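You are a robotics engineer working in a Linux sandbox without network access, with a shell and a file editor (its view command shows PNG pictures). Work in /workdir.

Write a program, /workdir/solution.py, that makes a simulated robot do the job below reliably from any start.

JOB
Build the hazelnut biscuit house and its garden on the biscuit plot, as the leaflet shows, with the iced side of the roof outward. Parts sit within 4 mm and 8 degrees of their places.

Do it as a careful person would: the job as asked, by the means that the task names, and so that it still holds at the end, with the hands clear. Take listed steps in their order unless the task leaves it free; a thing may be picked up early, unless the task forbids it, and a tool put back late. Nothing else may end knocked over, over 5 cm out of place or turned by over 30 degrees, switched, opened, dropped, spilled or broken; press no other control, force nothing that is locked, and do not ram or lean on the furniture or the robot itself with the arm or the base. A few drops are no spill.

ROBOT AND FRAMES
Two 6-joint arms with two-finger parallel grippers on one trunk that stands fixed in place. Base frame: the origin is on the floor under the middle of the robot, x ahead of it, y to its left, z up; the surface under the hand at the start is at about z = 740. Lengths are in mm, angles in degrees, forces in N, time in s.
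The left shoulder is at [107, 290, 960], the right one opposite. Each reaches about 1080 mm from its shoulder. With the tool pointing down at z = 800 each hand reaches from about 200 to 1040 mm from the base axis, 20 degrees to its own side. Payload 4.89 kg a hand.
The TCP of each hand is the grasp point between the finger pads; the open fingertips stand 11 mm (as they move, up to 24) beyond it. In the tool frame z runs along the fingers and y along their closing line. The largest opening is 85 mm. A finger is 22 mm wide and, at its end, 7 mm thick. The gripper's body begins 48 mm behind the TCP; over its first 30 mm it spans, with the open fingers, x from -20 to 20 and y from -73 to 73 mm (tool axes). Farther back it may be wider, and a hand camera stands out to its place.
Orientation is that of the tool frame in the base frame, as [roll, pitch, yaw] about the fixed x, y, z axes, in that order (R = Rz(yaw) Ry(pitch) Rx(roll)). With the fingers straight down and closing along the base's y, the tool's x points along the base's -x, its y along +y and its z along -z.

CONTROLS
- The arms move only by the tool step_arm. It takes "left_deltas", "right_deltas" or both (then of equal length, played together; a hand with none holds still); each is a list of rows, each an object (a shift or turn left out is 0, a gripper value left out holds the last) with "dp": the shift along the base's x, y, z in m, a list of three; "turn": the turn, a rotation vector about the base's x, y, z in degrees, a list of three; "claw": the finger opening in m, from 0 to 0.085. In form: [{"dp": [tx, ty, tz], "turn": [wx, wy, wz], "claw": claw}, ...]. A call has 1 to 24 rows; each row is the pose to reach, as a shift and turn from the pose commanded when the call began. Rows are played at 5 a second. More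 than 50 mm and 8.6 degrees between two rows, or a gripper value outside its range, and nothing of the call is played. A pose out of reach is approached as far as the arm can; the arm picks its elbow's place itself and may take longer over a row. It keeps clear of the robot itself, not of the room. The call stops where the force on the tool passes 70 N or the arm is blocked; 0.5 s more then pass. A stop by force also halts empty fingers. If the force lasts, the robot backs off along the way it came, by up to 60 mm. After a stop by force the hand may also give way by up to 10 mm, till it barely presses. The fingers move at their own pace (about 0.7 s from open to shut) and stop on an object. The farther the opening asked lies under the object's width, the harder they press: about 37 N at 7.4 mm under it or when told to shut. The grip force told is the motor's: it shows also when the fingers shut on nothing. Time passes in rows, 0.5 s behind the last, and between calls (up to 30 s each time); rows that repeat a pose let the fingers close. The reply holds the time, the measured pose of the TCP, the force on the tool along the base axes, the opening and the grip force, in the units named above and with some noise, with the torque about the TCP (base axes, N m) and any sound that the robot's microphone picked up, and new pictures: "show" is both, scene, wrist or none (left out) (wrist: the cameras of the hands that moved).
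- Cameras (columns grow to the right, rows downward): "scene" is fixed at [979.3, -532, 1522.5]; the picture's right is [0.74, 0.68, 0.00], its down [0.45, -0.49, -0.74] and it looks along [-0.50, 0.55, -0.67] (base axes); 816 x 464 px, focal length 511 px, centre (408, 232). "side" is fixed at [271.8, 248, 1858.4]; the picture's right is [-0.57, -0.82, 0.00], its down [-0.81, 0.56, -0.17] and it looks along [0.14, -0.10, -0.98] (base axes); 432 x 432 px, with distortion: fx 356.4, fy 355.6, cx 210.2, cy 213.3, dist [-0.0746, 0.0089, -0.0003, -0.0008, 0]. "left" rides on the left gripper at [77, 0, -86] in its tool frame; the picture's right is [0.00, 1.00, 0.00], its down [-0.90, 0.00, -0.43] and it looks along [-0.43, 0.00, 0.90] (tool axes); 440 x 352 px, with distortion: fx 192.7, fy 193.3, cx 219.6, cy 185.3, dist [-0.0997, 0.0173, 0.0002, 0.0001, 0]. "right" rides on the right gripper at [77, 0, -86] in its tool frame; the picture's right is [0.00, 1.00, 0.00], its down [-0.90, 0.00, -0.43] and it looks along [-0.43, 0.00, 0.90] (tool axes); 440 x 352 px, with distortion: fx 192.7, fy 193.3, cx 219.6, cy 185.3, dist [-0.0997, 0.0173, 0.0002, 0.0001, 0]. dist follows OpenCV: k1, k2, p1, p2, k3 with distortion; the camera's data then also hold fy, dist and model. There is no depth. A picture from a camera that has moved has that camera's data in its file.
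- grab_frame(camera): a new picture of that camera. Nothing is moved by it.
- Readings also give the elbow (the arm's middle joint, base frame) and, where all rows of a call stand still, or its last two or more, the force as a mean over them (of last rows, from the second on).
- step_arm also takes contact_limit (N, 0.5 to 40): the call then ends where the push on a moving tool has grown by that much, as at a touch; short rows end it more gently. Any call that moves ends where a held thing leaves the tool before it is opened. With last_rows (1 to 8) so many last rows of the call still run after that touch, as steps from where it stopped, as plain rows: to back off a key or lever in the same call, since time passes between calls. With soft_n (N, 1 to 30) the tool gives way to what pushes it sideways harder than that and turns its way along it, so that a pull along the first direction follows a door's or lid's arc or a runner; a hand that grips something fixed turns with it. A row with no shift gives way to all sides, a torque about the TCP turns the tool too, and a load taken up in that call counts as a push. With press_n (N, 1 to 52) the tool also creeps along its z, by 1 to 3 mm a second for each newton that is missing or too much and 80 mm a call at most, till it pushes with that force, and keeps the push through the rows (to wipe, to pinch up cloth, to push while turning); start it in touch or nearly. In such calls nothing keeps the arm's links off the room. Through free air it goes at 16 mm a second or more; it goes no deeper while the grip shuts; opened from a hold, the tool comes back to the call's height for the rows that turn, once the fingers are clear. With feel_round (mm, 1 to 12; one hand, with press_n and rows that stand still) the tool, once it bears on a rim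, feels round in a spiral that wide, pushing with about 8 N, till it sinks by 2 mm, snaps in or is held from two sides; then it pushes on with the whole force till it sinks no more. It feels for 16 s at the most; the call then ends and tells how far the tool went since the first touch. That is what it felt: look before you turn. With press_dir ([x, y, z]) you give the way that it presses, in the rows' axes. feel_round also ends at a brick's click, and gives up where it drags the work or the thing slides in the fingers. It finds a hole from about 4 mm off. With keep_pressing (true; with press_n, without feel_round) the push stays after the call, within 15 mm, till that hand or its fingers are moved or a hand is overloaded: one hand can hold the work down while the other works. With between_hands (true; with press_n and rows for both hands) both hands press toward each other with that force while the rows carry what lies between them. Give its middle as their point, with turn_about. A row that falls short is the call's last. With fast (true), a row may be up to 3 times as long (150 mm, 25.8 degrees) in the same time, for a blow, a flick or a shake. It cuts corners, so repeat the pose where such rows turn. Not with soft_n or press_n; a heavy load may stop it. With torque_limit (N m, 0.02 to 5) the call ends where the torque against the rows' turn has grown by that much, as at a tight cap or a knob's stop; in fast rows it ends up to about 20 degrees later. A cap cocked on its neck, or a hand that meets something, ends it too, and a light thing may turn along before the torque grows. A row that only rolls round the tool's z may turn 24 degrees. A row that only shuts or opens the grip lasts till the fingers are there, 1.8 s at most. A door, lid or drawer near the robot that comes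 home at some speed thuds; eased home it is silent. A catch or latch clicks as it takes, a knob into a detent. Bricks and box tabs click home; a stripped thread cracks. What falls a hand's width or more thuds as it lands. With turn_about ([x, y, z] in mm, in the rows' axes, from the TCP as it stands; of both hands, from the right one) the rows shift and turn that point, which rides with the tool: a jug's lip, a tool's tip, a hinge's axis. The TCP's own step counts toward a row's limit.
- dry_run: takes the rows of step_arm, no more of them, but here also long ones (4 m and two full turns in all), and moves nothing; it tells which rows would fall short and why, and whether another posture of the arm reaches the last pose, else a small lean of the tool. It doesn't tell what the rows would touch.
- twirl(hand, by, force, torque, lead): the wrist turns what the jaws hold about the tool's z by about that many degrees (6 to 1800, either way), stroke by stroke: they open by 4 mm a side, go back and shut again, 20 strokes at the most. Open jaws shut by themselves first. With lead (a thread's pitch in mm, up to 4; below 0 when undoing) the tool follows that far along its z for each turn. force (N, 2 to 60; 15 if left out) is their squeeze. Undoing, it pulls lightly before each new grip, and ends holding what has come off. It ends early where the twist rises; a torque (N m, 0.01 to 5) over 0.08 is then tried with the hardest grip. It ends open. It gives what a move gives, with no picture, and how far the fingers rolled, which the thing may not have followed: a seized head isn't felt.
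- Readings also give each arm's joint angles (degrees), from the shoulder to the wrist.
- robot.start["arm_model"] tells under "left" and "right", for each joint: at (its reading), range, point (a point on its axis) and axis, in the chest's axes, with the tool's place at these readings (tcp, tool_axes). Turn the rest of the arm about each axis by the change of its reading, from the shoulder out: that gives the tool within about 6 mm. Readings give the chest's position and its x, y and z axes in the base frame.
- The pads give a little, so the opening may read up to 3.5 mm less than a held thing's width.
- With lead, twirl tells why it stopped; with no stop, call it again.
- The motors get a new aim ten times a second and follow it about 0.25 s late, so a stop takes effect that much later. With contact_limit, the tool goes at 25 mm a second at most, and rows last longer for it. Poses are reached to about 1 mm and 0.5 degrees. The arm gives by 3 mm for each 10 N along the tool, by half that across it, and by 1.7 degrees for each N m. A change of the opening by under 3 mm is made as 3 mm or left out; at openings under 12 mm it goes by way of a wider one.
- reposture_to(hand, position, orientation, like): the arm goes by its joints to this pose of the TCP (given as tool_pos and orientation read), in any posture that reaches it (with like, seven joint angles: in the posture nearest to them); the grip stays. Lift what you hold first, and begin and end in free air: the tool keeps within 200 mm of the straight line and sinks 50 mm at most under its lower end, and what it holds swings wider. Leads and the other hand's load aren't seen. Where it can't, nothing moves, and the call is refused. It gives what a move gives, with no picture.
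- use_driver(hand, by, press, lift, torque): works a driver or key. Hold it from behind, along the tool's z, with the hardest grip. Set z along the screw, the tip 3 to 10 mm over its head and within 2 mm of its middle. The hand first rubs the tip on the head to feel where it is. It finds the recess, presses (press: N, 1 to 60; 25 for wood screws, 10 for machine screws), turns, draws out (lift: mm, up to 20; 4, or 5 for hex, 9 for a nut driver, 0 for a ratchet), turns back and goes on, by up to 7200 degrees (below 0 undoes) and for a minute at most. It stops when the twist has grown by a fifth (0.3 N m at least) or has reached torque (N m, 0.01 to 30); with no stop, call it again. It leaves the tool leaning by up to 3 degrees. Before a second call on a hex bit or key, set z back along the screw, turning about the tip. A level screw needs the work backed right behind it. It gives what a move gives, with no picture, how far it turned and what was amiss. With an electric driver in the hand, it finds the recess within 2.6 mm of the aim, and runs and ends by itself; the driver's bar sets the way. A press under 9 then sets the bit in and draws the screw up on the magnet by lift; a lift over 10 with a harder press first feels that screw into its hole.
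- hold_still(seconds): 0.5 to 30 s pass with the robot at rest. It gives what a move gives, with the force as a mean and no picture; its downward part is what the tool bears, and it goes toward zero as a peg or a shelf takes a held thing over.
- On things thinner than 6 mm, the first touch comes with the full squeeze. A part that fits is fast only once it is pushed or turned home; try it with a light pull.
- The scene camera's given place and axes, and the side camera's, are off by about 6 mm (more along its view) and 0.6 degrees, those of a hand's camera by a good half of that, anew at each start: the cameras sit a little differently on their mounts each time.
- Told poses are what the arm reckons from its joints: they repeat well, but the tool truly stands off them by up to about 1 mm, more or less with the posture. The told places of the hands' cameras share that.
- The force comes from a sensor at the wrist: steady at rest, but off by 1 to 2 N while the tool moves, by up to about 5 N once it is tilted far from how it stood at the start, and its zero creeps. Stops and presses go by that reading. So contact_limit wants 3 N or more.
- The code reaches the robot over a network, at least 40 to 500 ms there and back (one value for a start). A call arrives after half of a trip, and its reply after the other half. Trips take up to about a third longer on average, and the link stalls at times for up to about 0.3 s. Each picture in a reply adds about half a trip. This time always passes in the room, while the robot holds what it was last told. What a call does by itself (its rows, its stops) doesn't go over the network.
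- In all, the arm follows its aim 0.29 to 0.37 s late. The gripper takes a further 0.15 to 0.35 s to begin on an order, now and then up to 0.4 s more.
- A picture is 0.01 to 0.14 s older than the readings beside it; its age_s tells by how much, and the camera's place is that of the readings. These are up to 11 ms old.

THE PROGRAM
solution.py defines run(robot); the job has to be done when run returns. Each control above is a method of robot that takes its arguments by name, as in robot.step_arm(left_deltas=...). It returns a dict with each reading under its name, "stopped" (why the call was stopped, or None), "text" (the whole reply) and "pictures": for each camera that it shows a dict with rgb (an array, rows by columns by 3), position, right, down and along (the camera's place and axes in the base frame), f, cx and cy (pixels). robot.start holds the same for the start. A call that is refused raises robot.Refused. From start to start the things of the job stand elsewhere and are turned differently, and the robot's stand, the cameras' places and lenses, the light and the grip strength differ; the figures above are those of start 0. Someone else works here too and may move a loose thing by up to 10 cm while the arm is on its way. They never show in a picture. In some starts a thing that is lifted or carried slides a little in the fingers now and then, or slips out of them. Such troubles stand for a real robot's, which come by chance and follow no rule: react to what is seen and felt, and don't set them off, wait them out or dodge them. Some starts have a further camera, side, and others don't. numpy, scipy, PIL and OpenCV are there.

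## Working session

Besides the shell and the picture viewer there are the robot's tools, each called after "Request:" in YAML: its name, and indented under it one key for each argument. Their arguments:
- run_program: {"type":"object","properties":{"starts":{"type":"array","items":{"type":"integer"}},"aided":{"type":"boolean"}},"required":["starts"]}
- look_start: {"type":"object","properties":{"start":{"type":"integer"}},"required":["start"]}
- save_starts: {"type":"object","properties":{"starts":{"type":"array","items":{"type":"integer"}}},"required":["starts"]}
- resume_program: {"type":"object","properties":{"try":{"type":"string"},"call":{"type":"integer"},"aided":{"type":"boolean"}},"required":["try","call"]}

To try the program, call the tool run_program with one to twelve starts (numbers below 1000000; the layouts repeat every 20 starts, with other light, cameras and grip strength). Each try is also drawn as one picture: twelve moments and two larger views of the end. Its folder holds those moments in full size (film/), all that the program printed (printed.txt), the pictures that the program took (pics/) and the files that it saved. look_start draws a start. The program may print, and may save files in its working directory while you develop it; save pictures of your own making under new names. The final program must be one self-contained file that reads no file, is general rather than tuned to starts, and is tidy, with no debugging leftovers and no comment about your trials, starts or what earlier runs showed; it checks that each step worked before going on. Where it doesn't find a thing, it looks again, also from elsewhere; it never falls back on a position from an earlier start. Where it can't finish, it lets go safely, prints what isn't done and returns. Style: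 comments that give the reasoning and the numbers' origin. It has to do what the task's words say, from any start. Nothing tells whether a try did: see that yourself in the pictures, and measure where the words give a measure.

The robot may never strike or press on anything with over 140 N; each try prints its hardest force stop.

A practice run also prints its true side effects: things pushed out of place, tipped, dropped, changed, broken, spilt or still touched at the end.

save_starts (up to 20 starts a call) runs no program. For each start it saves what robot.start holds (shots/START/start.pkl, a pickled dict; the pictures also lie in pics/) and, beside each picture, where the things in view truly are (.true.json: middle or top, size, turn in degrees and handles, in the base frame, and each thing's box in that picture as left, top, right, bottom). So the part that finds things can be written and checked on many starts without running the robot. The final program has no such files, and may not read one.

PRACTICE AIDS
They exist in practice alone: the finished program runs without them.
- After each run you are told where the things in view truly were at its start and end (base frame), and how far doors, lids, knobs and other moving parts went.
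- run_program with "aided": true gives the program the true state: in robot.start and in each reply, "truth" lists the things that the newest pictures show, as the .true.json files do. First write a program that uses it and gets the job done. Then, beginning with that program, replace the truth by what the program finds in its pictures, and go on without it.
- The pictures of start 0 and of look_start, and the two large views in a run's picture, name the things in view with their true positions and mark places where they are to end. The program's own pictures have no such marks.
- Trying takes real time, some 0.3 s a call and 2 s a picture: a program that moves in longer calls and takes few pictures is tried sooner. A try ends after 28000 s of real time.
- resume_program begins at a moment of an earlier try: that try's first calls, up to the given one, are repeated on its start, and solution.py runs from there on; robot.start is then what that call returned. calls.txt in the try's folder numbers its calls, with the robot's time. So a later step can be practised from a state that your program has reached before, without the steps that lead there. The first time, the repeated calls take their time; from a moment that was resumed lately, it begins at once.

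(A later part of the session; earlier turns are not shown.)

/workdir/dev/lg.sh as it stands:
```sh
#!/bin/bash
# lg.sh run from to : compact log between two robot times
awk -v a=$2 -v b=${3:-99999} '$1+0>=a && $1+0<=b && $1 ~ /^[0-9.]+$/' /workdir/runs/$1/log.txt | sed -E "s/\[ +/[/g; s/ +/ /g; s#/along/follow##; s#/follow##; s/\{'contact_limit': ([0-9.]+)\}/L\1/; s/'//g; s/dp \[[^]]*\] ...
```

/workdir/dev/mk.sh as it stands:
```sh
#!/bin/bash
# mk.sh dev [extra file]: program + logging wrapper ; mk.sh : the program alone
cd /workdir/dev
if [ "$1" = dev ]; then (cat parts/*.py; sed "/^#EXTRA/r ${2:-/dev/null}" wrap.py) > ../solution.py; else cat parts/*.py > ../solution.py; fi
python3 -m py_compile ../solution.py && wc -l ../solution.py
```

Request:
run_program:
  starts: [2,5,11]

```text
start 2: the program ran to its end; ended at 951 s after 504 calls; force stops 0; side effects: none; picture: runs/039_start2/film.png
truly, at the start (base frame, mm): biscuit plot middle [635.0, -74.0, 750.0], turned 90.0 degrees; biscuit wall middle [469.0, -351.0, 785.0], turned -89.0 degrees; window gable middle [724.0, -347.0, 808.0], turned -89.0 degrees; roof panel middle [622.0, -349.0, 796.0], turned 68.0 degrees; fir tree foot middle [675.0, 285.0, 775.0], turned -90.0 degrees; fir tree crown middle [726.0, 285.0, 786.0], turned -90.0 degrees; gate post middle [522.0, 315.0, 776.0], turned -90.0 degrees; biscuit wall middle [520.0, -350.0, 785.0], turned -89.0 degrees; doorway gable middle [673.0, -348.0, 808.0], turned -89.0 degrees; roof panel middle [571.0, -349.0, 796.0], turned 68.0 degrees; fir tree foot middle [675.0, 185.0, 775.0], turned -90.0 degrees; fir tree crown middle [726.0, 185.0, 786.0], turned -90.0 degrees; gate post middle [471.0, 315.0, 776.0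], turned -90.0 degrees; biscuit fence middle [624.0, 285.0, 768.0], turned -90.0 degrees; biscuit fence middle [624.0, 185.0, 768.0], turned -90.0 degrees; biscuit fence middle [573.0, 285.0, 768.0], turned -90.0 degrees
truly, at the end (base frame, mm): biscuit plot middle [635.0, -74.0, 750.0], turned 90.0 degrees; biscuit wall middle [619.0, -123.0, 788.0], turned 179.0 degrees; window gable middle [573.0, -74.0, 820.0], turned -90.0 degrees; roof panel middle [622.0, -349.0, 796.0], turned 44.0 degrees; fir tree foot middle [675.0, 285.0, 775.0], turned -90.0 degrees; fir tree crown middle [726.0, 285.0, 786.0], turned -90.0 degrees; gate post middle [522.0, 315.0, 776.0], turned -90.0 degrees; biscuit wall middle [620.0, -26.0, 788.0], turned 0.0 degrees; doorway gable middle [666.0, -75.0, 820.0], turned -91.0 degrees; roof panel middle [571.0, -349.0, 796.0], turned 44.0 degrees; fir tree foot middle [675.0, 185.0, 775.0], turned -90.0 degrees; fir tree crown middle [726.0, 185.0, 786.0], turned -90.0 degrees; gate post middle [471.0, 315.0, 776.0], turned -90.0 degrees; biscuit fence middle [624.0, 285.0, 768.0], turned -90.0 degrees; biscuit fence middle [624.0, 185.0, 768.0], turned -90.0 degrees; biscuit fence middle [573.0, 285.0, 768.0], turned -90.0 degrees
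The house and its garden are built.

start 5: the program ran to its end; ended at 570 s after 340 calls; force stops 0; side effects: none; picture: runs/039_start5/film.png
truly, at the start (base frame, mm): biscuit plot middle [687.0, -68.0, 750.0], turned -96.0 degrees; biscuit wall middle [520.0, -381.0, 785.0], turned -86.0 degrees; window gable middle [774.0, -365.0, 808.0], turned -86.0 degrees; roof panel middle [672.0, -371.0, 796.0], turned 71.0 degrees; fir tree foot middle [725.0, 285.0, 775.0], turned -90.0 degrees; fir tree crown middle [776.0, 285.0, 786.0], turned -90.0 degrees; gate post middle [572.0, 315.0, 776.0], turned -90.0 degrees; biscuit wall middle [571.0, -378.0, 785.0], turned -86.0 degrees; doorway gable middle [723.0, -368.0, 808.0], turned -86.0 degrees; roof panel middle [622.0, -374.0, 796.0], turned 71.0 degrees; fir tree foot middle [725.0, 185.0, 775.0], turned -90.0 degrees; fir tree crown middle [776.0, 185.0, 786.0], turned -90.0 degrees; gate post middle [521.0, 315.0, 776.0], turned -90.0 degrees; biscuit fence middle [674.0, 285.0, 768.0], turned -90.0 degrees; biscuit fence middle [674.0, 185.0, 768.0], turned -90.0 degrees; biscuit fence middle [623.0, 285.0, 768.0], turned -90.0 degrees
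truly, at the end (base frame, mm): biscuit plot middle [687.0, -68.0, 750.0], turned -96.0 degrees; biscuit wall middle [707.0, -22.0, 788.0], turned -6.0 degrees; window gable middle [747.0, -74.0, 820.0], turned -96.0 degrees; roof panel middle [673.0, -371.0, 796.0], turned 55.0 degrees; fir tree foot middle [725.0, 285.0, 775.0], turned -90.0 degrees; fir tree crown middle [776.0, 285.0, 786.0], turned -90.0 degrees; gate post middle [572.0, 315.0, 776.0], turned -90.0 degrees; biscuit wall middle [697.0, -118.0, 788.0], turned -6.0 degrees; doorway gable middle [656.0, -65.0, 820.0], turned -96.0 degrees; roof panel middle [622.0, -374.0, 796.0], turned 55.0 degrees; fir tree foot middle [725.0, 185.0, 775.0], turned -90.0 degrees; fir tree crown middle [776.0, 185.0, 786.0], turned -90.0 degrees; gate post middle [521.0, 315.0, 776.0], turned -90.0 degrees; biscuit fence middle [674.0, 285.0, 768.0], turned -90.0 degrees; biscuit fence middle [674.0, 185.0, 768.0], turned -90.0 degrees; biscuit fence middle [623.0, 285.0, 768.0], turned -90.0 degrees
The house and its garden are built.

start 11: the program ran to its end; ended at 631 s after 335 calls; force stops 0; side effects: none; picture: runs/039_start11/film.png
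truly, at the start (base frame, mm): biscuit plot middle [611.0, -32.0, 750.0], turned -92.0 degrees; biscuit wall middle [420.0, -333.0, 785.0], turned -86.0 degrees; window gable middle [674.0, -314.0, 808.0], turned -86.0 degrees; roof panel middle [572.0, -322.0, 796.0], turned 71.0 degrees; fir tree foot middle [625.0, 335.0, 775.0], turned -90.0 degrees; fir tree crown middle [676.0, 335.0, 786.0], turned -90.0 degrees; gate post middle [472.0, 365.0, 776.0], turned -90.0 degrees; biscuit wall middle [470.0, -330.0, 785.0], turned -86.0 degrees; doorway gable middle [623.0, -318.0, 808.0], turned -86.0 degrees; roof panel middle [521.0, -326.0, 796.0], turned 71.0 degrees; fir tree foot middle [625.0, 235.0, 775.0], turned -90.0 degrees; fir tree crown middle [676.0, 235.0, 786.0], turned -90.0 degrees; gate post middle [421.0, 365.0, 776.0], turned -90.0 degrees; biscuit fence middle [574.0, 335.0, 768.0], turned -90.0 degrees; biscuit fence middle [574.0, 235.0, 768.0], turned -90.0 degrees; biscuit fence middle [523.0, 335.0, 768.0], turned -90.0 degrees
truly, at the end (base frame, mm): biscuit plot middle [611.0, -32.0, 750.0], turned -92.0 degrees; biscuit wall middle [629.0, 16.0, 788.0], turned -3.0 degrees; window gable middle [673.0, -35.0, 820.0], turned -93.0 degrees; roof panel middle [572.0, -322.0, 796.0], turned 56.0 degrees; fir tree foot middle [625.0, 335.0, 775.0], turned -90.0 degrees; fir tree crown middle [676.0, 335.0, 786.0], turned -90.0 degrees; gate post middle [472.0, 365.0, 776.0], turned -90.0 degrees; biscuit wall middle [625.0, -80.0, 788.0], turned -3.0 degrees; doorway gable middle [581.0, -30.0, 820.0], turned -93.0 degrees; roof panel middle [522.0, -326.0, 796.0], turned 56.0 degrees; fir tree foot middle [625.0, 235.0, 775.0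], turned -90.0 degrees; fir tree crown middle [676.0, 235.0, 786.0], turned -90.0 degrees; gate post middle [421.0, 365.0, 776.0], turned -90.0 degrees; biscuit fence middle [574.0, 335.0, 768.0], turned -90.0 degrees; biscuit fence middle [574.0, 235.0, 768.0], turned -90.0 degrees; biscuit fence middle [523.0, 335.0, 768.0], turned -90.0 degrees
The house and its garden are built.
```

```bash
cd /workdir/dev; ./mk.sh; python notes.py '039*'; for s in 2 5 11; do grep -c "TROUBLE" ../runs/039_start$s/log.txt; done
```

```text
2537 ../solution.py
039_start11 SPOOF left 22. -87. 0. -9
83 left wall: rack has been moved SPOOF right 70. -7. 0. 11
176 right wall: plot was not where it should be F45(z784 y0.0) SPOOF -39. -31. 0. -9
364 doorway gable: rack has been moved
454 window gable: SPOOF -2. -75. 0. 7
497 door: rack has been moved The house and its garden are built
039_start2 SPOOF left -61. 66. 0. 4
78 left wall: rack has been moved SPOOF right 70. 3. 0. 2
156 right wall: plot was not where it should be F45(z785 y0.0) The left wall AMISS F62(z763 y1.0)
411 left wall: R0 had to be slid to a better spot F72(z763 y1.0) may not lie as it was seen F82(z763 y1.0) Rr65.0/0., SPOOF 47. -17. 0. 4
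706 doorway gable: rack has been moved
788 window gable: SPOOF -18. -73. 0. -5
837 door: rack has been moved The house and its garden are built
039_start5 SPOOF left -47. -77. 0. -10
72 left wall: rack has been moved SPOOF right -49. -50. 0. -10
148 right wall: plot was not where it should be F45(z785 y0.0) SPOOF 33. 38. 0. -9
302 doorway gable: rack has been moved
374 window gable: SPOOF 20. 72. 0. 2
415 door: rack has been moved The door AMISS F89(z778 y0.0) The house and its garden are built
6
4
4
```

```bash
cd /workdir/dev; ./mk.sh dev
```

```text
2600 ../solution.py
```

Request:
run_program:
  starts: [219,201,205,208,209,211,212,213,214,215]

```text
start 219: the program ran to its end; ended at 892 s after 523 calls; force stops 0; side effects: none; picture: runs/040_start219/film.png
truly, at the start (base frame, mm): biscuit plot middle [601.0, -24.0, 750.0], turned -89.0 degrees; biscuit wall middle [433.0, -372.0, 785.0], turned -73.0 degrees; window gable middle [677.0, -298.0, 808.0], turned -73.0 degrees; roof panel middle [580.0, -328.0, 796.0], turned 84.0 degrees; fir tree foot middle [625.0, 335.0, 775.0], turned -90.0 degrees; fir tree crown middle [676.0, 335.0, 786.0], turned -90.0 degrees; gate post middle [472.0, 365.0, 776.0], turned -90.0 degrees; biscuit wall middle [482.0, -357.0, 785.0], turned -73.0 degrees; doorway gable middle [629.0, -313.0, 808.0], turned -73.0 degrees; roof panel middle [531.0, -343.0, 796.0], turned 84.0 degrees; fir tree foot middle [625.0, 235.0, 775.0], turned -90.0 degrees; fir tree crown middle [676.0, 235.0, 786.0], turned -90.0 degrees; gate post middle [421.0, 365.0, 776.0], turned -90.0 degrees; biscuit fence middle [574.0, 335.0, 768.0], turned -90.0 degrees; biscuit fence middle [574.0, 235.0, 768.0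], turned -90.0 degrees; biscuit fence middle [523.0, 335.0, 768.0], turned -90.0 degrees
truly, at the end (base frame, mm): biscuit plot middle [601.0, -24.0, 750.0], turned -89.0 degrees; biscuit wall middle [615.0, 24.0, 788.0], turned 0.0 degrees; window gable middle [662.0, -22.0, 820.0], turned -89.0 degrees; roof panel middle [615.0, 16.0, 847.0], turned -90.0 degrees; fir tree foot middle [660.0, 88.0, 779.0], turned -89.0 degrees; fir tree crown middle [660.0, 88.0, 798.0], turned -179.0 degrees; gate post middle [501.0, 0.0, 778.0], turned -134.0 degrees; biscuit wall middle [617.0, -71.0, 788.0], turned 0.0 degrees; doorway gable middle [570.0, -23.0, 820.0], turned -90.0 degrees; roof panel middle [617.0, -61.0, 847.0], turned 90.0 degrees; fir tree foot middle [664.0, -136.0, 779.0], turned -89.0 degrees; fir tree crown middle [663.0, -136.0, 798.0], turned -180.0 degrees; gate post middle [502.0, -52.0, 778.0], turned -134.0 degrees; biscuit fence middle [564.0, 107.0, 771.0], turned -179.0 degrees; biscuit fence middle [569.0, -157.0, 771.0], turned -179.0 degrees; biscuit fence middle [500.0, 60.0, 771.0], turned -89.0 degrees
The house and its garden are built.

start 201: the program ran to its end; ended at 1024 s after 599 calls; force stops 0; side effects: none; picture: runs/040_start201/film.png
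truly, at the start (base frame, mm): biscuit plot middle [471.0, 86.0, 750.0], turned -96.0 degrees; biscuit wall middle [328.0, -214.0, 785.0], turned -96.0 degrees; window gable middle [582.0, -240.0, 808.0], turned -96.0 degrees; roof panel middle [481.0, -230.0, 796.0], turned 61.0 degrees; fir tree foot middle [525.0, 435.0, 775.0], turned -90.0 degrees; fir tree crown middle [576.0, 435.0, 786.0], turned -90.0 degrees; gate post middle [372.0, 465.0, 776.0], turned -90.0 degrees; biscuit wall middle [379.0, -219.0, 785.0], turned -96.0 degrees; doorway gable middle [531.0, -235.0, 808.0], turned -96.0 degrees; roof panel middle [430.0, -225.0, 796.0], turned 61.0 degrees; fir tree foot middle [525.0, 335.0, 775.0], turned -90.0 degrees; fir tree crown middle [576.0, 335.0, 786.0], turned -90.0 degrees; gate post middle [321.0, 465.0, 776.0], turned -90.0 degrees; biscuit fence middle [474.0, 435.0, 768.0], turned -90.0 degrees; biscuit fence middle [474.0, 335.0, 768.0], turned -90.0 degrees; biscuit fence middle [423.0, 435.0, 768.0], turned -90.0 degrees
truly, at the end (base frame, mm): biscuit plot middle [471.0, 86.0, 750.0], turned -96.0 degrees; biscuit wall middle [491.0, 133.0, 788.0], turned 174.0 degrees; window gable middle [532.0, 82.0, 820.0], turned -95.0 degrees; roof panel middle [489.0, 124.0, 847.0], turned -96.0 degrees; fir tree foot middle [541.0, 192.0, 779.0], turned -95.0 degrees; fir tree crown middle [541.0, 191.0, 798.0], turned -5.0 degrees; gate post middle [374.0, 122.0, 778.0], turned -96.0 degrees; biscuit wall middle [482.0, 38.0, 788.0], turned 174.0 degrees; doorway gable middle [441.0, 91.0, 820.0], turned -96.0 degrees; roof panel middle [484.0, 48.0, 847.0], turned 84.0 degrees; fir tree foot middle [519.0, -32.0, 779.0], turned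 -96.0 degrees; fir tree crown middle [520.0, -33.0, 798.0], turned -6.0 degrees; gate post middle [369.0, 70.0, 778.0], turned 130.0 degrees; biscuit fence middle [449.0, 220.0, 771.0], turned -6.0 degrees; biscuit fence middle [364.0, 12.0, 771.0], turned -96.0 degrees; biscuit fence middle [380.0, 181.0, 771.0], turned -96.0 degrees
The house and its garden are built.

start 205: the program ran to its end; ended at 944 s after 488 calls; force stops 0; side effects: none; picture: runs/040_start205/film.png
truly, at the start (base frame, mm): biscuit plot middle [687.0, -68.0, 750.0], turned -96.0 degrees; biscuit wall middle [520.0, -381.0, 785.0], turned -86.0 degrees; window gable middle [774.0, -365.0, 808.0], turned -86.0 degrees; roof panel middle [672.0, -371.0, 796.0], turned 71.0 degrees; fir tree foot middle [725.0, 285.0, 775.0], turned -90.0 degrees; fir tree crown middle [776.0, 285.0, 786.0], turned -90.0 degrees; gate post middle [572.0, 315.0, 776.0], turned -90.0 degrees; biscuit wall middle [571.0, -378.0, 785.0], turned -86.0 degrees; doorway gable middle [723.0, -368.0, 808.0], turned -86.0 degrees; roof panel middle [622.0, -374.0, 796.0], turned 71.0 degrees; fir tree foot middle [725.0, 185.0, 775.0], turned -90.0 degrees; fir tree crown middle [776.0, 185.0, 786.0], turned -90.0 degrees; gate post middle [521.0, 315.0, 776.0], turned -90.0 degrees; biscuit fence middle [674.0, 285.0, 768.0], turned -90.0 degrees; biscuit fence middle [674.0, 185.0, 768.0], turned -90.0 degrees; biscuit fence middle [623.0, 285.0, 768.0], turned -90.0 degrees
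truly, at the end (base frame, mm): biscuit plot middle [687.0, -68.0, 750.0], turned -96.0 degrees; biscuit wall middle [706.0, -21.0, 788.0], turned -5.0 degrees; window gable middle [747.0, -73.0, 820.0], turned -95.0 degrees; roof panel middle [705.0, -30.0, 847.0], turned -95.0 degrees; fir tree foot middle [757.0, 37.0, 779.0], turned -96.0 degrees; fir tree crown middle [757.0, 37.0, 798.0], turned -5.0 degrees; gate post middle [590.0, -33.0, 778.0], turned -95.0 degrees; biscuit wall middle [697.0, -117.0, 788.0], turned -5.0 degrees; doorway gable middle [656.0, -64.0, 820.0], turned -95.0 degrees; roof panel middle [698.0, -107.0, 847.0], turned 84.0 degrees; fir tree foot middle [735.0, -186.0, 779.0], turned -96.0 degrees; fir tree crown middle [735.0, -186.0, 798.0], turned -6.0 degrees; gate post middle [585.0, -85.0, 778.0], turned -140.0 degrees; biscuit fence middle [664.0, 66.0, 771.0], turned -6.0 degrees; biscuit fence middle [579.0, -144.0, 771.0], turned -95.0 degrees; biscuit fence middle [639.0, -197.0, 771.0], turned 174.0 degrees
The house and its garden are built.

start 208: the program ran to its end; ended at 876 s after 488 calls; force stops 0; side effects: none; picture: runs/040_start208/film.png
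truly, at the start (base frame, mm): biscuit plot middle [590.0, 32.0, 750.0], turned -85.0 degrees; biscuit wall middle [479.0, -290.0, 785.0], turned -86.0 degrees; window gable middle [733.0, -271.0, 808.0], turned -86.0 degrees; roof panel middle [631.0, -279.0, 796.0], turned 71.0 degrees; fir tree foot middle [685.0, 388.0, 775.0], turned -94.0 degrees; fir tree crown middle [736.0, 384.0, 786.0], turned -94.0 degrees; gate post middle [535.0, 430.0, 776.0], turned -94.0 degrees; biscuit wall middle [530.0, -286.0, 785.0], turned -86.0 degrees; doorway gable middle [682.0, -275.0, 808.0], turned -86.0 degrees; roof panel middle [581.0, -283.0, 796.0], turned 71.0 degrees; fir tree foot middle [678.0, 289.0, 775.0], turned -94.0 degrees; fir tree crown middle [728.0, 285.0, 786.0], turned -94.0 degrees; gate post middle [484.0, 434.0, 776.0], turned -94.0 degrees; biscuit fence middle [634.0, 392.0, 768.0], turned -94.0 degrees; biscuit fence middle [627.0, 292.0, 768.0], turned -94.0 degrees; biscuit fence middle [583.0, 396.0, 768.0], turned -94.0 degrees
truly, at the end (base frame, mm): biscuit plot middle [590.0, 32.0, 750.0], turned -85.0 degrees; biscuit wall middle [600.0, 82.0, 788.0], turned -175.0 degrees; window gable middle [650.0, 39.0, 820.0], turned -85.0 degrees; roof panel middle [607.0, -4.0, 847.0], turned 95.0 degrees; fir tree foot middle [640.0, 149.0, 779.0], turned -84.0 degrees; fir tree crown middle [639.0, 150.0, 798.0], turned -174.0 degrees; gate post middle [493.0, -3.0, 778.0], turned -175.0 degrees; biscuit wall middle [609.0, -14.0, 788.0], turned -175.0 degrees; doorway gable middle [559.0, 31.0, 820.0], turned -85.0 degrees; roof panel middle [602.0, 73.0, 847.0], turned -85.0 degrees; fir tree foot middle [660.0, -74.0, 779.0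], turned -84.0 degrees; fir tree crown middle [661.0, -74.0, 798.0], turned -174.0 degrees; gate post middle [488.0, 48.0, 778.0], turned -175.0 degrees; biscuit fence middle [483.0, 107.0, 771.0], turned -85.0 degrees; biscuit fence middle [498.0, -63.0, 771.0], turned -85.0 degrees; biscuit fence middle [543.0, 161.0, 771.0], turned -174.0 degrees
The house and its garden are built.

start 209: the program ran to its end; ended at 840 s after 513 calls; force stops 0; side effects: none; picture: runs/040_start209/film.png
truly, at the start (base frame, mm): biscuit plot middle [498.0, -70.0, 750.0], turned -90.0 degrees; biscuit wall middle [369.0, -391.0, 785.0], turned -89.0 degrees; window gable middle [624.0, -385.0, 808.0], turned -89.0 degrees; roof panel middle [522.0, -387.0, 796.0], turned 68.0 degrees; fir tree foot middle [574.0, 285.0, 775.0], turned -90.0 degrees; fir tree crown middle [625.0, 285.0, 786.0], turned -90.0 degrees; gate post middle [421.0, 315.0, 776.0], turned -90.0 degrees; biscuit wall middle [420.0, -389.0, 785.0], turned -89.0 degrees; doorway gable middle [573.0, -386.0, 808.0], turned -89.0 degrees; roof panel middle [471.0, -388.0, 796.0], turned 68.0 degrees; fir tree foot middle [574.0, 185.0, 775.0], turned -90.0 degrees; fir tree crown middle [625.0, 185.0, 786.0], turned -90.0 degrees; gate post middle [370.0, 315.0, 776.0], turned -90.0 degrees; biscuit fence middle [523.0, 285.0, 768.0], turned -90.0 degrees; biscuit fence middle [523.0, 185.0, 768.0], turned -90.0 degrees; biscuit fence middle [472.0, 285.0, 768.0], turned -90.0 degrees
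truly, at the end (base frame, mm): biscuit plot middle [498.0, -70.0, 750.0], turned -90.0 degrees; biscuit wall middle [513.0, -21.0, 788.0], turned 0.0 degrees; window gable middle [559.0, -68.0, 820.0], turned -90.0 degrees; roof panel middle [513.0, -30.0, 847.0], turned -90.0 degrees; fir tree foot middle [558.0, 42.0, 779.0], turned -90.0 degrees; fir tree crown middle [558.0, 42.0, 798.0], turned 0.0 degrees; gate post middle [398.0, -44.0, 778.0], turned -135.0 degrees; biscuit wall middle [513.0, -117.0, 788.0], turned 0.0 degrees; doorway gable middle [467.0, -68.0, 820.0], turned -90.0 degrees; roof panel middle [514.0, -107.0, 847.0], turned 90.0 degrees; fir tree foot middle [558.0, -182.0, 779.0], turned -90.0 degrees; fir tree crown middle [558.0, -182.0, 798.0], turned 0.0 degrees; gate post middle [398.0, -95.0, 778.0], turned -135.0 degrees; biscuit fence middle [398.0, 16.0, 771.0], turned -90.0 degrees; biscuit fence middle [398.0, -155.0, 771.0], turned -90.0 degrees; biscuit fence middle [464.0, 62.0, 771.0], turned 0.0 degrees
The house and its garden are built.

start 211: the program ran to its end; ended at 922 s after 533 calls; force stops 0; side effects: none; picture: runs/040_start211/film.png
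truly, at the start (base frame, mm): biscuit plot middle [611.0, -32.0, 750.0], turned -92.0 degrees; biscuit wall middle [420.0, -333.0, 785.0], turned -86.0 degrees; window gable middle [674.0, -314.0, 808.0], turned -86.0 degrees; roof panel middle [572.0, -322.0, 796.0], turned 71.0 degrees; fir tree foot middle [625.0, 335.0, 775.0], turned -90.0 degrees; fir tree crown middle [676.0, 335.0, 786.0], turned -90.0 degrees; gate post middle [472.0, 365.0, 776.0], turned -90.0 degrees; biscuit wall middle [470.0, -330.0, 785.0], turned -86.0 degrees; doorway gable middle [623.0, -318.0, 808.0], turned -86.0 degrees; roof panel middle [521.0, -326.0, 796.0], turned 71.0 degrees; fir tree foot middle [625.0, 235.0, 775.0], turned -90.0 degrees; fir tree crown middle [676.0, 235.0, 786.0], turned -90.0 degrees; gate post middle [421.0, 365.0, 776.0], turned -90.0 degrees; biscuit fence middle [574.0, 335.0, 768.0], turned -90.0 degrees; biscuit fence middle [574.0, 235.0, 768.0], turned -90.0 degrees; biscuit fence middle [523.0, 335.0, 768.0], turned -90.0 degrees
truly, at the end (base frame, mm): biscuit plot middle [611.0, -32.0, 750.0], turned -92.0 degrees; biscuit wall middle [628.0, 16.0, 788.0], turned -3.0 degrees; window gable middle [672.0, -33.0, 820.0], turned -93.0 degrees; roof panel middle [627.0, 7.0, 847.0], turned -93.0 degrees; fir tree foot middle [676.0, 78.0, 779.0], turned -92.0 degrees; fir tree crown middle [667.0, -145.0, 798.0], turned -3.0 degrees; gate post middle [512.0, -1.0, 778.0], turned -138.0 degrees; biscuit wall middle [624.0, -80.0, 788.0], turned -3.0 degrees; doorway gable middle [580.0, -29.0, 820.0], turned -93.0 degrees; roof panel middle [623.0, -69.0, 847.0], turned 87.0 degrees; fir tree foot middle [667.0, -146.0, 779.0],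 turned -93.0 degrees; fir tree crown middle [677.0, 79.0, 798.0], turned -2.0 degrees; gate post middle [511.0, -53.0, 778.0], turned -137.0 degrees; biscuit fence middle [582.0, 102.0, 771.0], turned -2.0 degrees; biscuit fence middle [570.0, -162.0, 771.0], turned 178.0 degrees; biscuit fence middle [515.0, 58.0, 771.0], turned -92.0 degrees
The house and its garden are built.

start 212: the program ran to its end; ended at 1317 s after 742 calls; force stops 0; side effects: none; picture: runs/040_start212/film.png
truly, at the start (base frame, mm): biscuit plot middle [667.0, -44.0, 750.0], turned 177.0 degrees; biscuit wall middle [518.0, -385.0, 785.0], turned -87.0 degrees; window gable middle [772.0, -370.0, 808.0], turned -87.0 degrees; roof panel middle [670.0, -376.0, 796.0], turned 70.0 degrees; fir tree foot middle [725.0, 285.0, 775.0], turned -90.0 degrees; fir tree crown middle [776.0, 285.0, 786.0], turned -90.0 degrees; gate post middle [572.0, 315.0, 776.0], turned -90.0 degrees; biscuit wall middle [569.0, -382.0, 785.0], turned -87.0 degrees; doorway gable middle [721.0, -373.0, 808.0], turned -87.0 degrees; roof panel middle [619.0, -379.0, 796.0], turned 70.0 degrees; fir tree foot middle [725.0, 185.0, 775.0], turned -90.0 degrees; fir tree crown middle [776.0, 185.0, 786.0], turned -90.0 degrees; gate post middle [521.0, 315.0, 776.0], turned -90.0 degrees; biscuit fence middle [674.0, 285.0, 768.0], turned -90.0 degrees; biscuit fence middle [674.0, 185.0, 768.0], turned -90.0 degrees; biscuit fence middle [623.0, 285.0, 768.0], turned -90.0 degrees
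truly, at the end (base frame, mm): biscuit plot middle [667.0, -44.0, 750.0], turned 177.0 degrees; biscuit wall middle [715.0, -62.0, 788.0], turned -93.0 degrees; window gable middle [665.0, -106.0, 820.0], turned -3.0 degrees; roof panel middle [706.0, -63.0, 847.0], turned 177.0 degrees; fir tree foot middle [776.0, -110.0, 779.0], turned -2.0 degrees; fir tree crown middle [552.0, -97.0, 798.0], turned -93.0 degrees; gate post middle [698.0, 55.0, 778.0], turned -93.0 degrees; biscuit wall middle [619.0, -57.0, 788.0], turned -93.0 degrees; doorway gable middle [670.0, -14.0, 820.0], turned -3.0 degrees; roof panel middle [630.0, -58.0, 847.0], turned -3.0 degrees; fir tree foot middle [552.0, -98.0, 779.0], turned 177.0 degrees; fir tree crown middle [776.0, -109.0, 798.0], turned -92.0 degrees; gate post middle [646.0, 57.0, 778.0], turned -93.0 degrees; biscuit fence middle [802.0, -17.0, 771.0], turned -93.0 degrees; biscuit fence middle [758.0, 51.0, 771.0], turned -3.0 degrees; biscuit fence middle [538.0, -3.0, 771.0], turned -93.0 degrees
The house and its garden are built.

start 213: the program ran to its end; ended at 949 s after 560 calls; force stops 0; side effects: none; picture: runs/040_start213/film.png
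truly, at the start (base frame, mm): biscuit plot middle [613.0, -87.0, 750.0], turned -89.0 degrees; biscuit wall middle [471.0, -348.0, 785.0], turned -90.0 degrees; window gable middle [726.0, -348.0, 808.0], turned -90.0 degrees; roof panel middle [624.0, -348.0, 796.0], turned 67.0 degrees; fir tree foot middle [673.0, 284.0, 775.0], turned -88.0 degrees; fir tree crown middle [724.0, 286.0, 786.0], turned -88.0 degrees; gate post middle [519.0, 308.0, 776.0], turned -88.0 degrees; biscuit wall middle [522.0, -348.0, 785.0], turned -90.0 degrees; doorway gable middle [675.0, -348.0, 808.0], turned -90.0 degrees; roof panel middle [573.0, -348.0, 796.0], turned 67.0 degrees; fir tree foot middle [677.0, 184.0, 775.0], turned -88.0 degrees; fir tree crown middle [728.0, 186.0, 786.0], turned -88.0 degrees; gate post middle [468.0, 306.0, 776.0], turned -88.0 degrees; biscuit fence middle [622.0, 282.0, 768.0], turned -88.0 degrees; biscuit fence middle [626.0, 182.0, 768.0], turned -88.0 degrees; biscuit fence middle [571.0, 280.0, 768.0], turned -88.0 degrees
truly, at the end (base frame, mm): biscuit plot middle [614.0, -87.0, 750.0], turned -89.0 degrees; biscuit wall middle [627.0, -38.0, 788.0], turned -179.0 degrees; window gable middle [674.0, -84.0, 820.0], turned -89.0 degrees; roof panel middle [626.0, -46.0, 847.0], turned -89.0 degrees; fir tree foot middle [672.0, 27.0, 779.0], turned -89.0 degrees; fir tree crown middle [672.0, 27.0, 798.0], turned 1.0 degrees; gate post middle [513.0, -62.0, 778.0], turned -134.0 degrees; biscuit wall middle [629.0, -134.0, 788.0], turned -179.0 degrees; doorway gable middle [582.0, -86.0, 820.0], turned -89.0 degrees; roof panel middle [629.0, -123.0, 847.0], turned 91.0 degrees; fir tree foot middle [676.0, -198.0,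 779.0], turned -89.0 degrees; fir tree crown middle [676.0, -197.0, 798.0], turned 1.0 degrees; gate post middle [514.0, -114.0, 778.0], turned -134.0 degrees; biscuit fence middle [512.0, -4.0, 771.0], turned -89.0 degrees; biscuit fence middle [516.0, -173.0, 771.0], turned -88.0 degrees; biscuit fence middle [582.0, -219.0, 771.0], turned -179.0 degrees
The house and its garden are built.

start 214: the program ran to its end; ended at 1063 s after 665 calls; force stops 0; side effects: none; picture: runs/040_start214/film.png
truly, at the start (base frame, mm): biscuit plot middle [548.0, 77.0, 750.0], turned -93.0 degrees; biscuit wall middle [430.0, -212.0, 785.0], turned -89.0 degrees; window gable middle [685.0, -208.0, 808.0], turned -89.0 degrees; roof panel middle [583.0, -210.0, 796.0], turned 68.0 degrees; fir tree foot middle [625.0, 431.0, 775.0], turned -89.0 degrees; fir tree crown middle [676.0, 431.0, 786.0], turned -89.0 degrees; gate post middle [472.0, 459.0, 776.0], turned -89.0 degrees; biscuit wall middle [481.0, -211.0, 785.0], turned -89.0 degrees; doorway gable middle [634.0, -209.0, 808.0], turned -89.0 degrees; roof panel middle [532.0, -210.0, 796.0], turned 68.0 degrees; fir tree foot middle [627.0, 331.0, 775.0], turned -89.0 degrees; fir tree crown middle [678.0, 331.0, 786.0], turned -89.0 degrees; gate post middle [421.0, 458.0, 776.0], turned -89.0 degrees; biscuit fence middle [574.0, 430.0, 768.0], turned -89.0 degrees; biscuit fence middle [576.0, 330.0, 768.0], turned -89.0 degrees; biscuit fence middle [523.0, 429.0, 768.0], turned -89.0 degrees
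truly, at the end (base frame, mm): biscuit plot middle [548.0, 77.0, 750.0], turned -93.0 degrees; biscuit wall middle [566.0, 124.0, 788.0], turned -3.0 degrees; window gable middle [609.0, 74.0, 820.0], turned -93.0 degrees; roof panel middle [565.0, 115.0, 847.0], turned -93.0 degrees; fir tree foot middle [614.0, 185.0, 779.0], turned -94.0 degrees; fir tree crown middle [613.0, 184.0, 798.0], turned -4.0 degrees; gate post middle [450.0, 108.0, 778.0], turned -93.0 degrees; biscuit wall middle [560.0, 29.0, 788.0], turned -3.0 degrees; doorway gable middle [517.0, 80.0, 820.0], turned -93.0 degrees; roof panel middle [562.0, 39.0, 847.0], turned 87.0 degrees; fir tree foot middle [601.0, -39.0, 779.0], turned -93.0 degrees; fir tree crown middle [601.0, -39.0, 798.0], turned -3.0 degrees; gate post middle [446.0, 56.0, 778.0], turned -93.0 degrees; biscuit fence middle [453.0, 167.0, 771.0], turned -94.0 degrees; biscuit fence middle [443.0, -3.0, 771.0], turned -94.0 degrees; biscuit fence middle [520.0, 210.0, 771.0], turned -3.0 degrees
The house and its garden are built.

start 215: the program ran to its end; ended at 1094 s after 669 calls; force stops 0; side effects: none; picture: runs/040_start215/film.png
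truly, at the start (base frame, mm): biscuit plot middle [487.0, -57.0, 750.0], turned -93.0 degrees; biscuit wall middle [385.0, -404.0, 785.0], turned -75.0 degrees; window gable middle [632.0, -340.0, 808.0], turned -75.0 degrees; roof panel middle [533.0, -366.0, 796.0], turned 81.0 degrees; fir tree foot middle [575.0, 285.0, 775.0], turned -90.0 degrees; fir tree crown middle [626.0, 285.0, 786.0], turned -90.0 degrees; gate post middle [422.0, 315.0, 776.0], turned -90.0 degrees; biscuit wall middle [434.0, -391.0, 785.0], turned -75.0 degrees; doorway gable middle [582.0, -353.0, 808.0], turned -75.0 degrees; roof panel middle [484.0, -378.0, 796.0], turned 81.0 degrees; fir tree foot middle [575.0, 185.0, 775.0], turned -90.0 degrees; fir tree crown middle [626.0, 185.0, 786.0], turned -90.0 degrees; gate post middle [371.0, 315.0, 776.0], turned -90.0 degrees; biscuit fence middle [524.0, 285.0, 768.0], turned -90.0 degrees; biscuit fence middle [524.0, 185.0, 768.0], turned -90.0 degrees; biscuit fence middle [473.0, 285.0, 768.0], turned -90.0 degrees
truly, at the end (base frame, mm): biscuit plot middle [487.0, -57.0, 750.0], turned -93.0 degrees; biscuit wall middle [505.0, -10.0, 788.0], turned -2.0 degrees; window gable middle [549.0, -59.0, 820.0], turned -92.0 degrees; roof panel middle [502.0, -95.0, 847.0], turned 87.0 degrees; fir tree foot middle [552.0, 52.0, 779.0], turned -93.0 degrees; fir tree crown middle [552.0, 51.0, 798.0], turned -3.0 degrees; gate post middle [386.0, -79.0, 778.0], turned -138.0 degrees; biscuit wall middle [501.0, -105.0, 788.0], turned -2.0 degrees; doorway gable middle [458.0, -55.0, 820.0], turned -92.0 degrees; roof panel middle [506.0, -18.0, 847.0], turned -92.0 degrees; fir tree foot middle [542.0, -172.0, 779.0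], turned -93.0 degrees; fir tree crown middle [541.0, -172.0, 798.0], turned -3.0 degrees; gate post middle [389.0, -26.0, 778.0], turned -138.0 degrees; biscuit fence middle [391.0, 33.0, 771.0], turned -93.0 degrees; biscuit fence middle [383.0, -138.0, 771.0], turned -93.0 degrees; biscuit fence middle [459.0, 76.0, 771.0], turned -3.0 degrees
The house and its garden are built.
```

```bash
cd /workdir/dev; python notes.py '040*' | grep -v ":$" | cut -c1-200; cat ck.py | head -20; python ck.py '040*' 2>&1 | tail -22 | cut -c1-200; ls ../runs/040_start212/film | tail -4; ls ../runs/040_start212/pics | tail -3
```

```text
040_start201
946 right gate post: The house and its garden are built
040_start205
870 right gate post: The house and its garden are built
040_start208
805 right gate post: The house and its garden are built
040_start209
775 right gate post: The house and its garden are built
040_start211
840 right gate post: The house and its garden are built
040_start212
553 left fir foot: SLIP F81(z779 y0.0)
787 left side fence: SLIP F106(z767 y0.0) SLIP F117(z761 y1.0) Rl60.0/0.,
1243 right gate post: The house and its garden are built
040_start213
879 right gate post: The house and its garden are built
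040_start214
337 right roof panel: The right roof panel AMISS F66(z852 y0.5)
972 right gate post: The house and its garden are built
040_start215
71 left wall: arm was stopped on its way++++++++++++
1009 right gate post: The house and its garden are built
040_start219
818 right gate post: The house and its garden are built
# ck.py run... : hardest squeeze, robot time, notes
import sys,glob,re
for r in sys.argv[1:]:
  for d in sorted(glob.glob('/workdir/runs/'+r)):
    sq=[];F=0;step='';hard=[]
    for l in open(d+'/log.txt'):
        m=re.search(r'===== (.*)',l)
        if m: step=m.group(1)
        m=re.search(r'F \[(.*?)\] w (\S+) (\S+)',l)
        if m:
            f=sum(float(x)**2 for x in m.group(1).split())**.5; s=float(m.group(3))
            if s>14 or f>16: hard.append((step,round(s),round(f)))
    out={}
    for st,s,f in hard: out[st]=(max(out.get(st,(0,0))[0],s),max(out.get(st,(0,0))[1],f))
    print(d.split('/')[-1],out)
040_start201 {'right wall': (19, 1), 'doorway gable': (20, 3), 'door': (20, 3), 'right roof panel': (19, 3), 'left fir foot': (20, 1), 'left fir crown': (20, 2), 'right fir crown': (20, 3), 'left side
040_start205 {}
040_start208 {}
040_start209 {}
040_start211 {'window gable': (24, 2)}
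040_start212 {'left wall': (18, 1), 'right wall': (18, 1), 'doorway gable': (19, 2), 'door': (19, 1), 'left roof panel': (19, 2), 'right roof panel': (19, 2), 'left fir foot': (19, 1), 'right fir foot
040_start213 {}
040_start214 {'doorway gable': (23, 1), 'left roof panel': (22, 2), 'right roof panel': (22, 4), 'left fir foot': (23, 2), 'right fir foot': (21, 1), 'right fir crown': (22, 1), 'left side fence': (22
040_start215 {'left wall': (21, 4), 'right wall': (20, 2), 'doorway gable': (22, 1), 'left roof panel': (20, 3), 'right roof panel': (22, 3), 'left fir foot': (21, 1), 'right fir foot': (21, 1), 'left
040_start219 {'left fir foot': (28, 1)}
08_776s.png
09_972s.png
10_1138s.png
11_1317s.png
796_right.png
799_right.json
799_right.png
```

```bash
cd /workdir/dev; W=330 ./lg.sh 040_start215 66 104 | head -24; echo; W=170 ./lg.sh 040_start215 104 330 | grep -v "NOTE\|=====" | grep -i "stopped\|picture" | cut -c1-150 | tail -16
```

```text
 67.8 #49 picture 14 right survey/survey_rack/views/view
 67.8 #51 r views 9 -> [618.2 -357.1 914.4] [-173. -25.1 178.5] F [0. -0.4 -1.4] w 85.1 0.1 
 71.0 #52 picture 15 right survey/survey_rack/views/view
 71.0 icing -0.2340803330884154
 71.0 icing -0.21619293712316967
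 71.0 ===== left wall
 71.0 #54 r views 16 -> [438.8 -427.6 870.1] [179.8 0. 105.2] F [-0.5 0.5 -0.2] w 20.9 0.0 
 80.7 #55 picture 16 right seize/close_views/views/view
 80.7 #57 r views 5 -> [352.5 -450.3 869. ] [-179.8 0.2 104.8] F [0.2 -0.2 -0.2] w 20.9 0.0 
 82.9 #58 picture 17 right seize/close_views/views/view
 82.9 #59 r travel 5 -> [385.9 -403.8 854.1] [179.8 0. 105.3] F [-0.3 0.1 -0.2] w 20.9 0.1 
 85.1 #60 r close_on/feel 13 L4 -> [386.3 -403.9 808.9] [179.8 -0.1 104.8] F [-0.8 0.4 -0.2] w 20.9 0.0 
 88.5 #61 r grip/fingers 2 -> [386.2 -403.9 808.9] [-179.8 -0.5 104.7] F [-1. 0. -0.1] w 6.8 3.0 
 90.1 #62 r grip/fingers 2 -> [386.2 -403.8 808.9] [179.9 -0.1 104.7] F [-0.2 0.2 -0.5] w 13.7 0.0 
 91.7 #63 r grip/fingers 2 -> [386.1 -403.8 808.9] [179.9 -0.1 104.7] F [-0.5 0. -0.4] w 6.8 2.7 
 93.2 #64 r grip/fingers 2 -> [386.1 -403.8 808.9] [179.9 -0.1 104.7] F [-0.1 0.2 -0.2] w 13.7 0.1 
 94.6 #65 r grip/fingers 2 -> [386.1 -403.8 808.9] [179.9 -0.1 104.7] F [-0.3 0.2 -0.5] w 6.8 2.5 
 96.2 #66 r grip/fingers 2 -> [386.1 -403.8 808.9] [179.9 -0.1 104.7] F [-0.1 0.3 -0.7] w 13.7 0.1 
 97.8 #67 r grip/fingers 2 -> [386. -403.8 808.9] [179.9 -0.1 104.7] F [-0.4 0.3 -0.5] w 6.8 2.8 
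 99.4 #68 r grip/fingers 2 -> [386.1 -403.8 808.9] [179.9 -0.1 104.7] F [-0.2 0.2 -0.6] w 13.7 0.1 
 100.9 #69 r grip/fingers 2 -> [386. -403.9 808.8] [179.9 -0.1 104.7] F [-0.6 0. -0.7] w 6.8 20.6 
 102.3 #70 r straight 6 -> [386.3 -404. 858.9] [179.9 -0.1 104.7] F [-0.4 0. -0.9] w 6.8 21.0 

 170.3 #122 picture 21 right seize/close_views/views/view
 172.6 #125 picture 22 right seize/close_views/views/view
 202.1 #141 picture 23 right run/work/build/view
 211.3 #145 picture 24 left build/insert/watch/view
 226.9 #155 picture 25 right build/close_views/views/view
 229.2 #158 picture 26 right build/close_views/views/view
 234.9 #161 picture 27 right seize/close_views/views/view
 237.2 #164 picture 28 right seize/close_views/views/view
 260.5 #176 picture 29 right run/work/build/view
 277.9 #183 picture 30 right build/close_views/views/view
 280.2 #186 picture 31 right build/close_views/views/view
 287.3 #189 picture 32 right seize/close_views/views/view
 289.5 #192 picture 33 right seize/close_views/views/view
 303.1 #198 picture 34 right run/work/build/view
 319.6 #205 picture 35 right build/close_views/views/view
 321.8 #208 picture 36 right build/close_views/views/view
```

```bash
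cd /workdir/dev; W=330 ./lg.sh 040_start215 102 168 | head -14;  echo ...; W=130 ./lg.sh 040_start215 140 170 | tail -12
```

```text
 102.3 #70 r straight 6 -> [386.3 -404. 858.9] [179.9 -0.1 104.7] F [-0.4 0. -0.9] w 6.8 21.0 
 104.3 #71 r bring 22 -> [505.9 -9.2 863.6] [179.9 -0.3 177.7] F [-0.2 -0.1 -0.6] w 6.8 20.6 
 109.8 #72 picture 18 right run/work/build/view
 109.8 #73 r insert/feel 20 L3 -> [505.7 -9.1 818.7] [-179.8 0.1 177.7] F [-1.2 0. -0.2] w 6.8 20.4 TOUCH 18
 114.4 #75 l watch 22 -> [490.9 120.1 817.5] [-164. -56.6 -99. ] F [0.4 2.1 -2.1] w 85.1 0.0 
 120.6 #76 picture 19 left build/insert/watch/view
 120.6 #77 r insert/feel 4 L8 -> [505.4 -9.1 812.7] [-179.7 -0.2 177.7] F [-3.6 -0.5 0.7] w 6.8 20.3 
 122.7 #78 picture 20 left build/insert/watch/view
 122.7 #79 r let_go/fingers 2 -> [505.7 -9.2 812.7] [-179.4 0.2 177.7] F [0. -0.1 -0.4] w 14.1 0.1 
 124.7 #82 l travel 21 -> [480.8 143.1 839.1] [-157.8 -50.7 -107.5] F [-0.5 1.6 -3. ] w 85.1 0.0 stopped in row 4 (left hand): the arm was blocked; the commanded pose is now the measured one 
 126.9 #83 l travel 1 -> [487.6 127. 822.7] [-162.5 -55. -101.4] F [-0.5 2.7 -2.5] w 85.1 0.0 
 127.9 !!!!! TROUBLE the arm was stopped on its way
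 127.9 NOTE Left wall: the arm was stopped on its way.
 127.9 #85 l straight 9 -> [487.3 129.5 825.2] [-162.3 -55. -101.6] F [0.3 1.9 -3.3] w 85.1 0.0 stopped in row 2 (left hand): the arm was blocked; the commanded pose is now the measured one 
...
 149.3 #109 l straight 1 -> [468. 137. 873.3] [-162.4 -55. -101.5] F [-1. 2.6 -2.9] w 85.1 0.1 
 150.3 !!!!! TROUBLE the arm was stopped on its way
 150.3 NOTE Right wall: the arm was stopped on its way.
 150.3 #111 l straight 9 -> [466. 148.3 881.4] [-162.3 -55.1 -101.5] F [-0.6 1.8 -3.5] w 85.1 0.0 stopped in row 4 (left hand): th
 151.7 !!!!! TROUBLE the arm was stopped on its way
 151.7 NOTE Right wall: the arm was stopped on its way.
 151.7 #113 l straight 9 -> [459. 185.4 945.8] [-162.3 -55. -101.5] F [-0.1 2.7 -3.4] w 85.1 0.0 
 154.5 #116 l travel 21 -> [350.5 430. 1100.2] [180. 0. 179.9] F [-0.8 -0.5 -1. ] w 85.1 0.0 
 160.1 #117 r free_hands/fingers 2 -> [505.8 -9.2 812.7] [-179.4 0.2 177.7] F [0. 0.2 -0.4] w 18.6 0.1 
 161.6 #119 r straight 9 -> [506. -9. 897.8] [-179.4 0.2 177.7] F [-0.8 0.2 -0.8] w 18.6 0.1 
 164.4 ===== right wall
 164.4 #121 r views 13 -> [488. -413.4 891.2] [179.8 -0.2 105.1] F [0.4 0.5 -0.3] w 22.0 0.1 
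```

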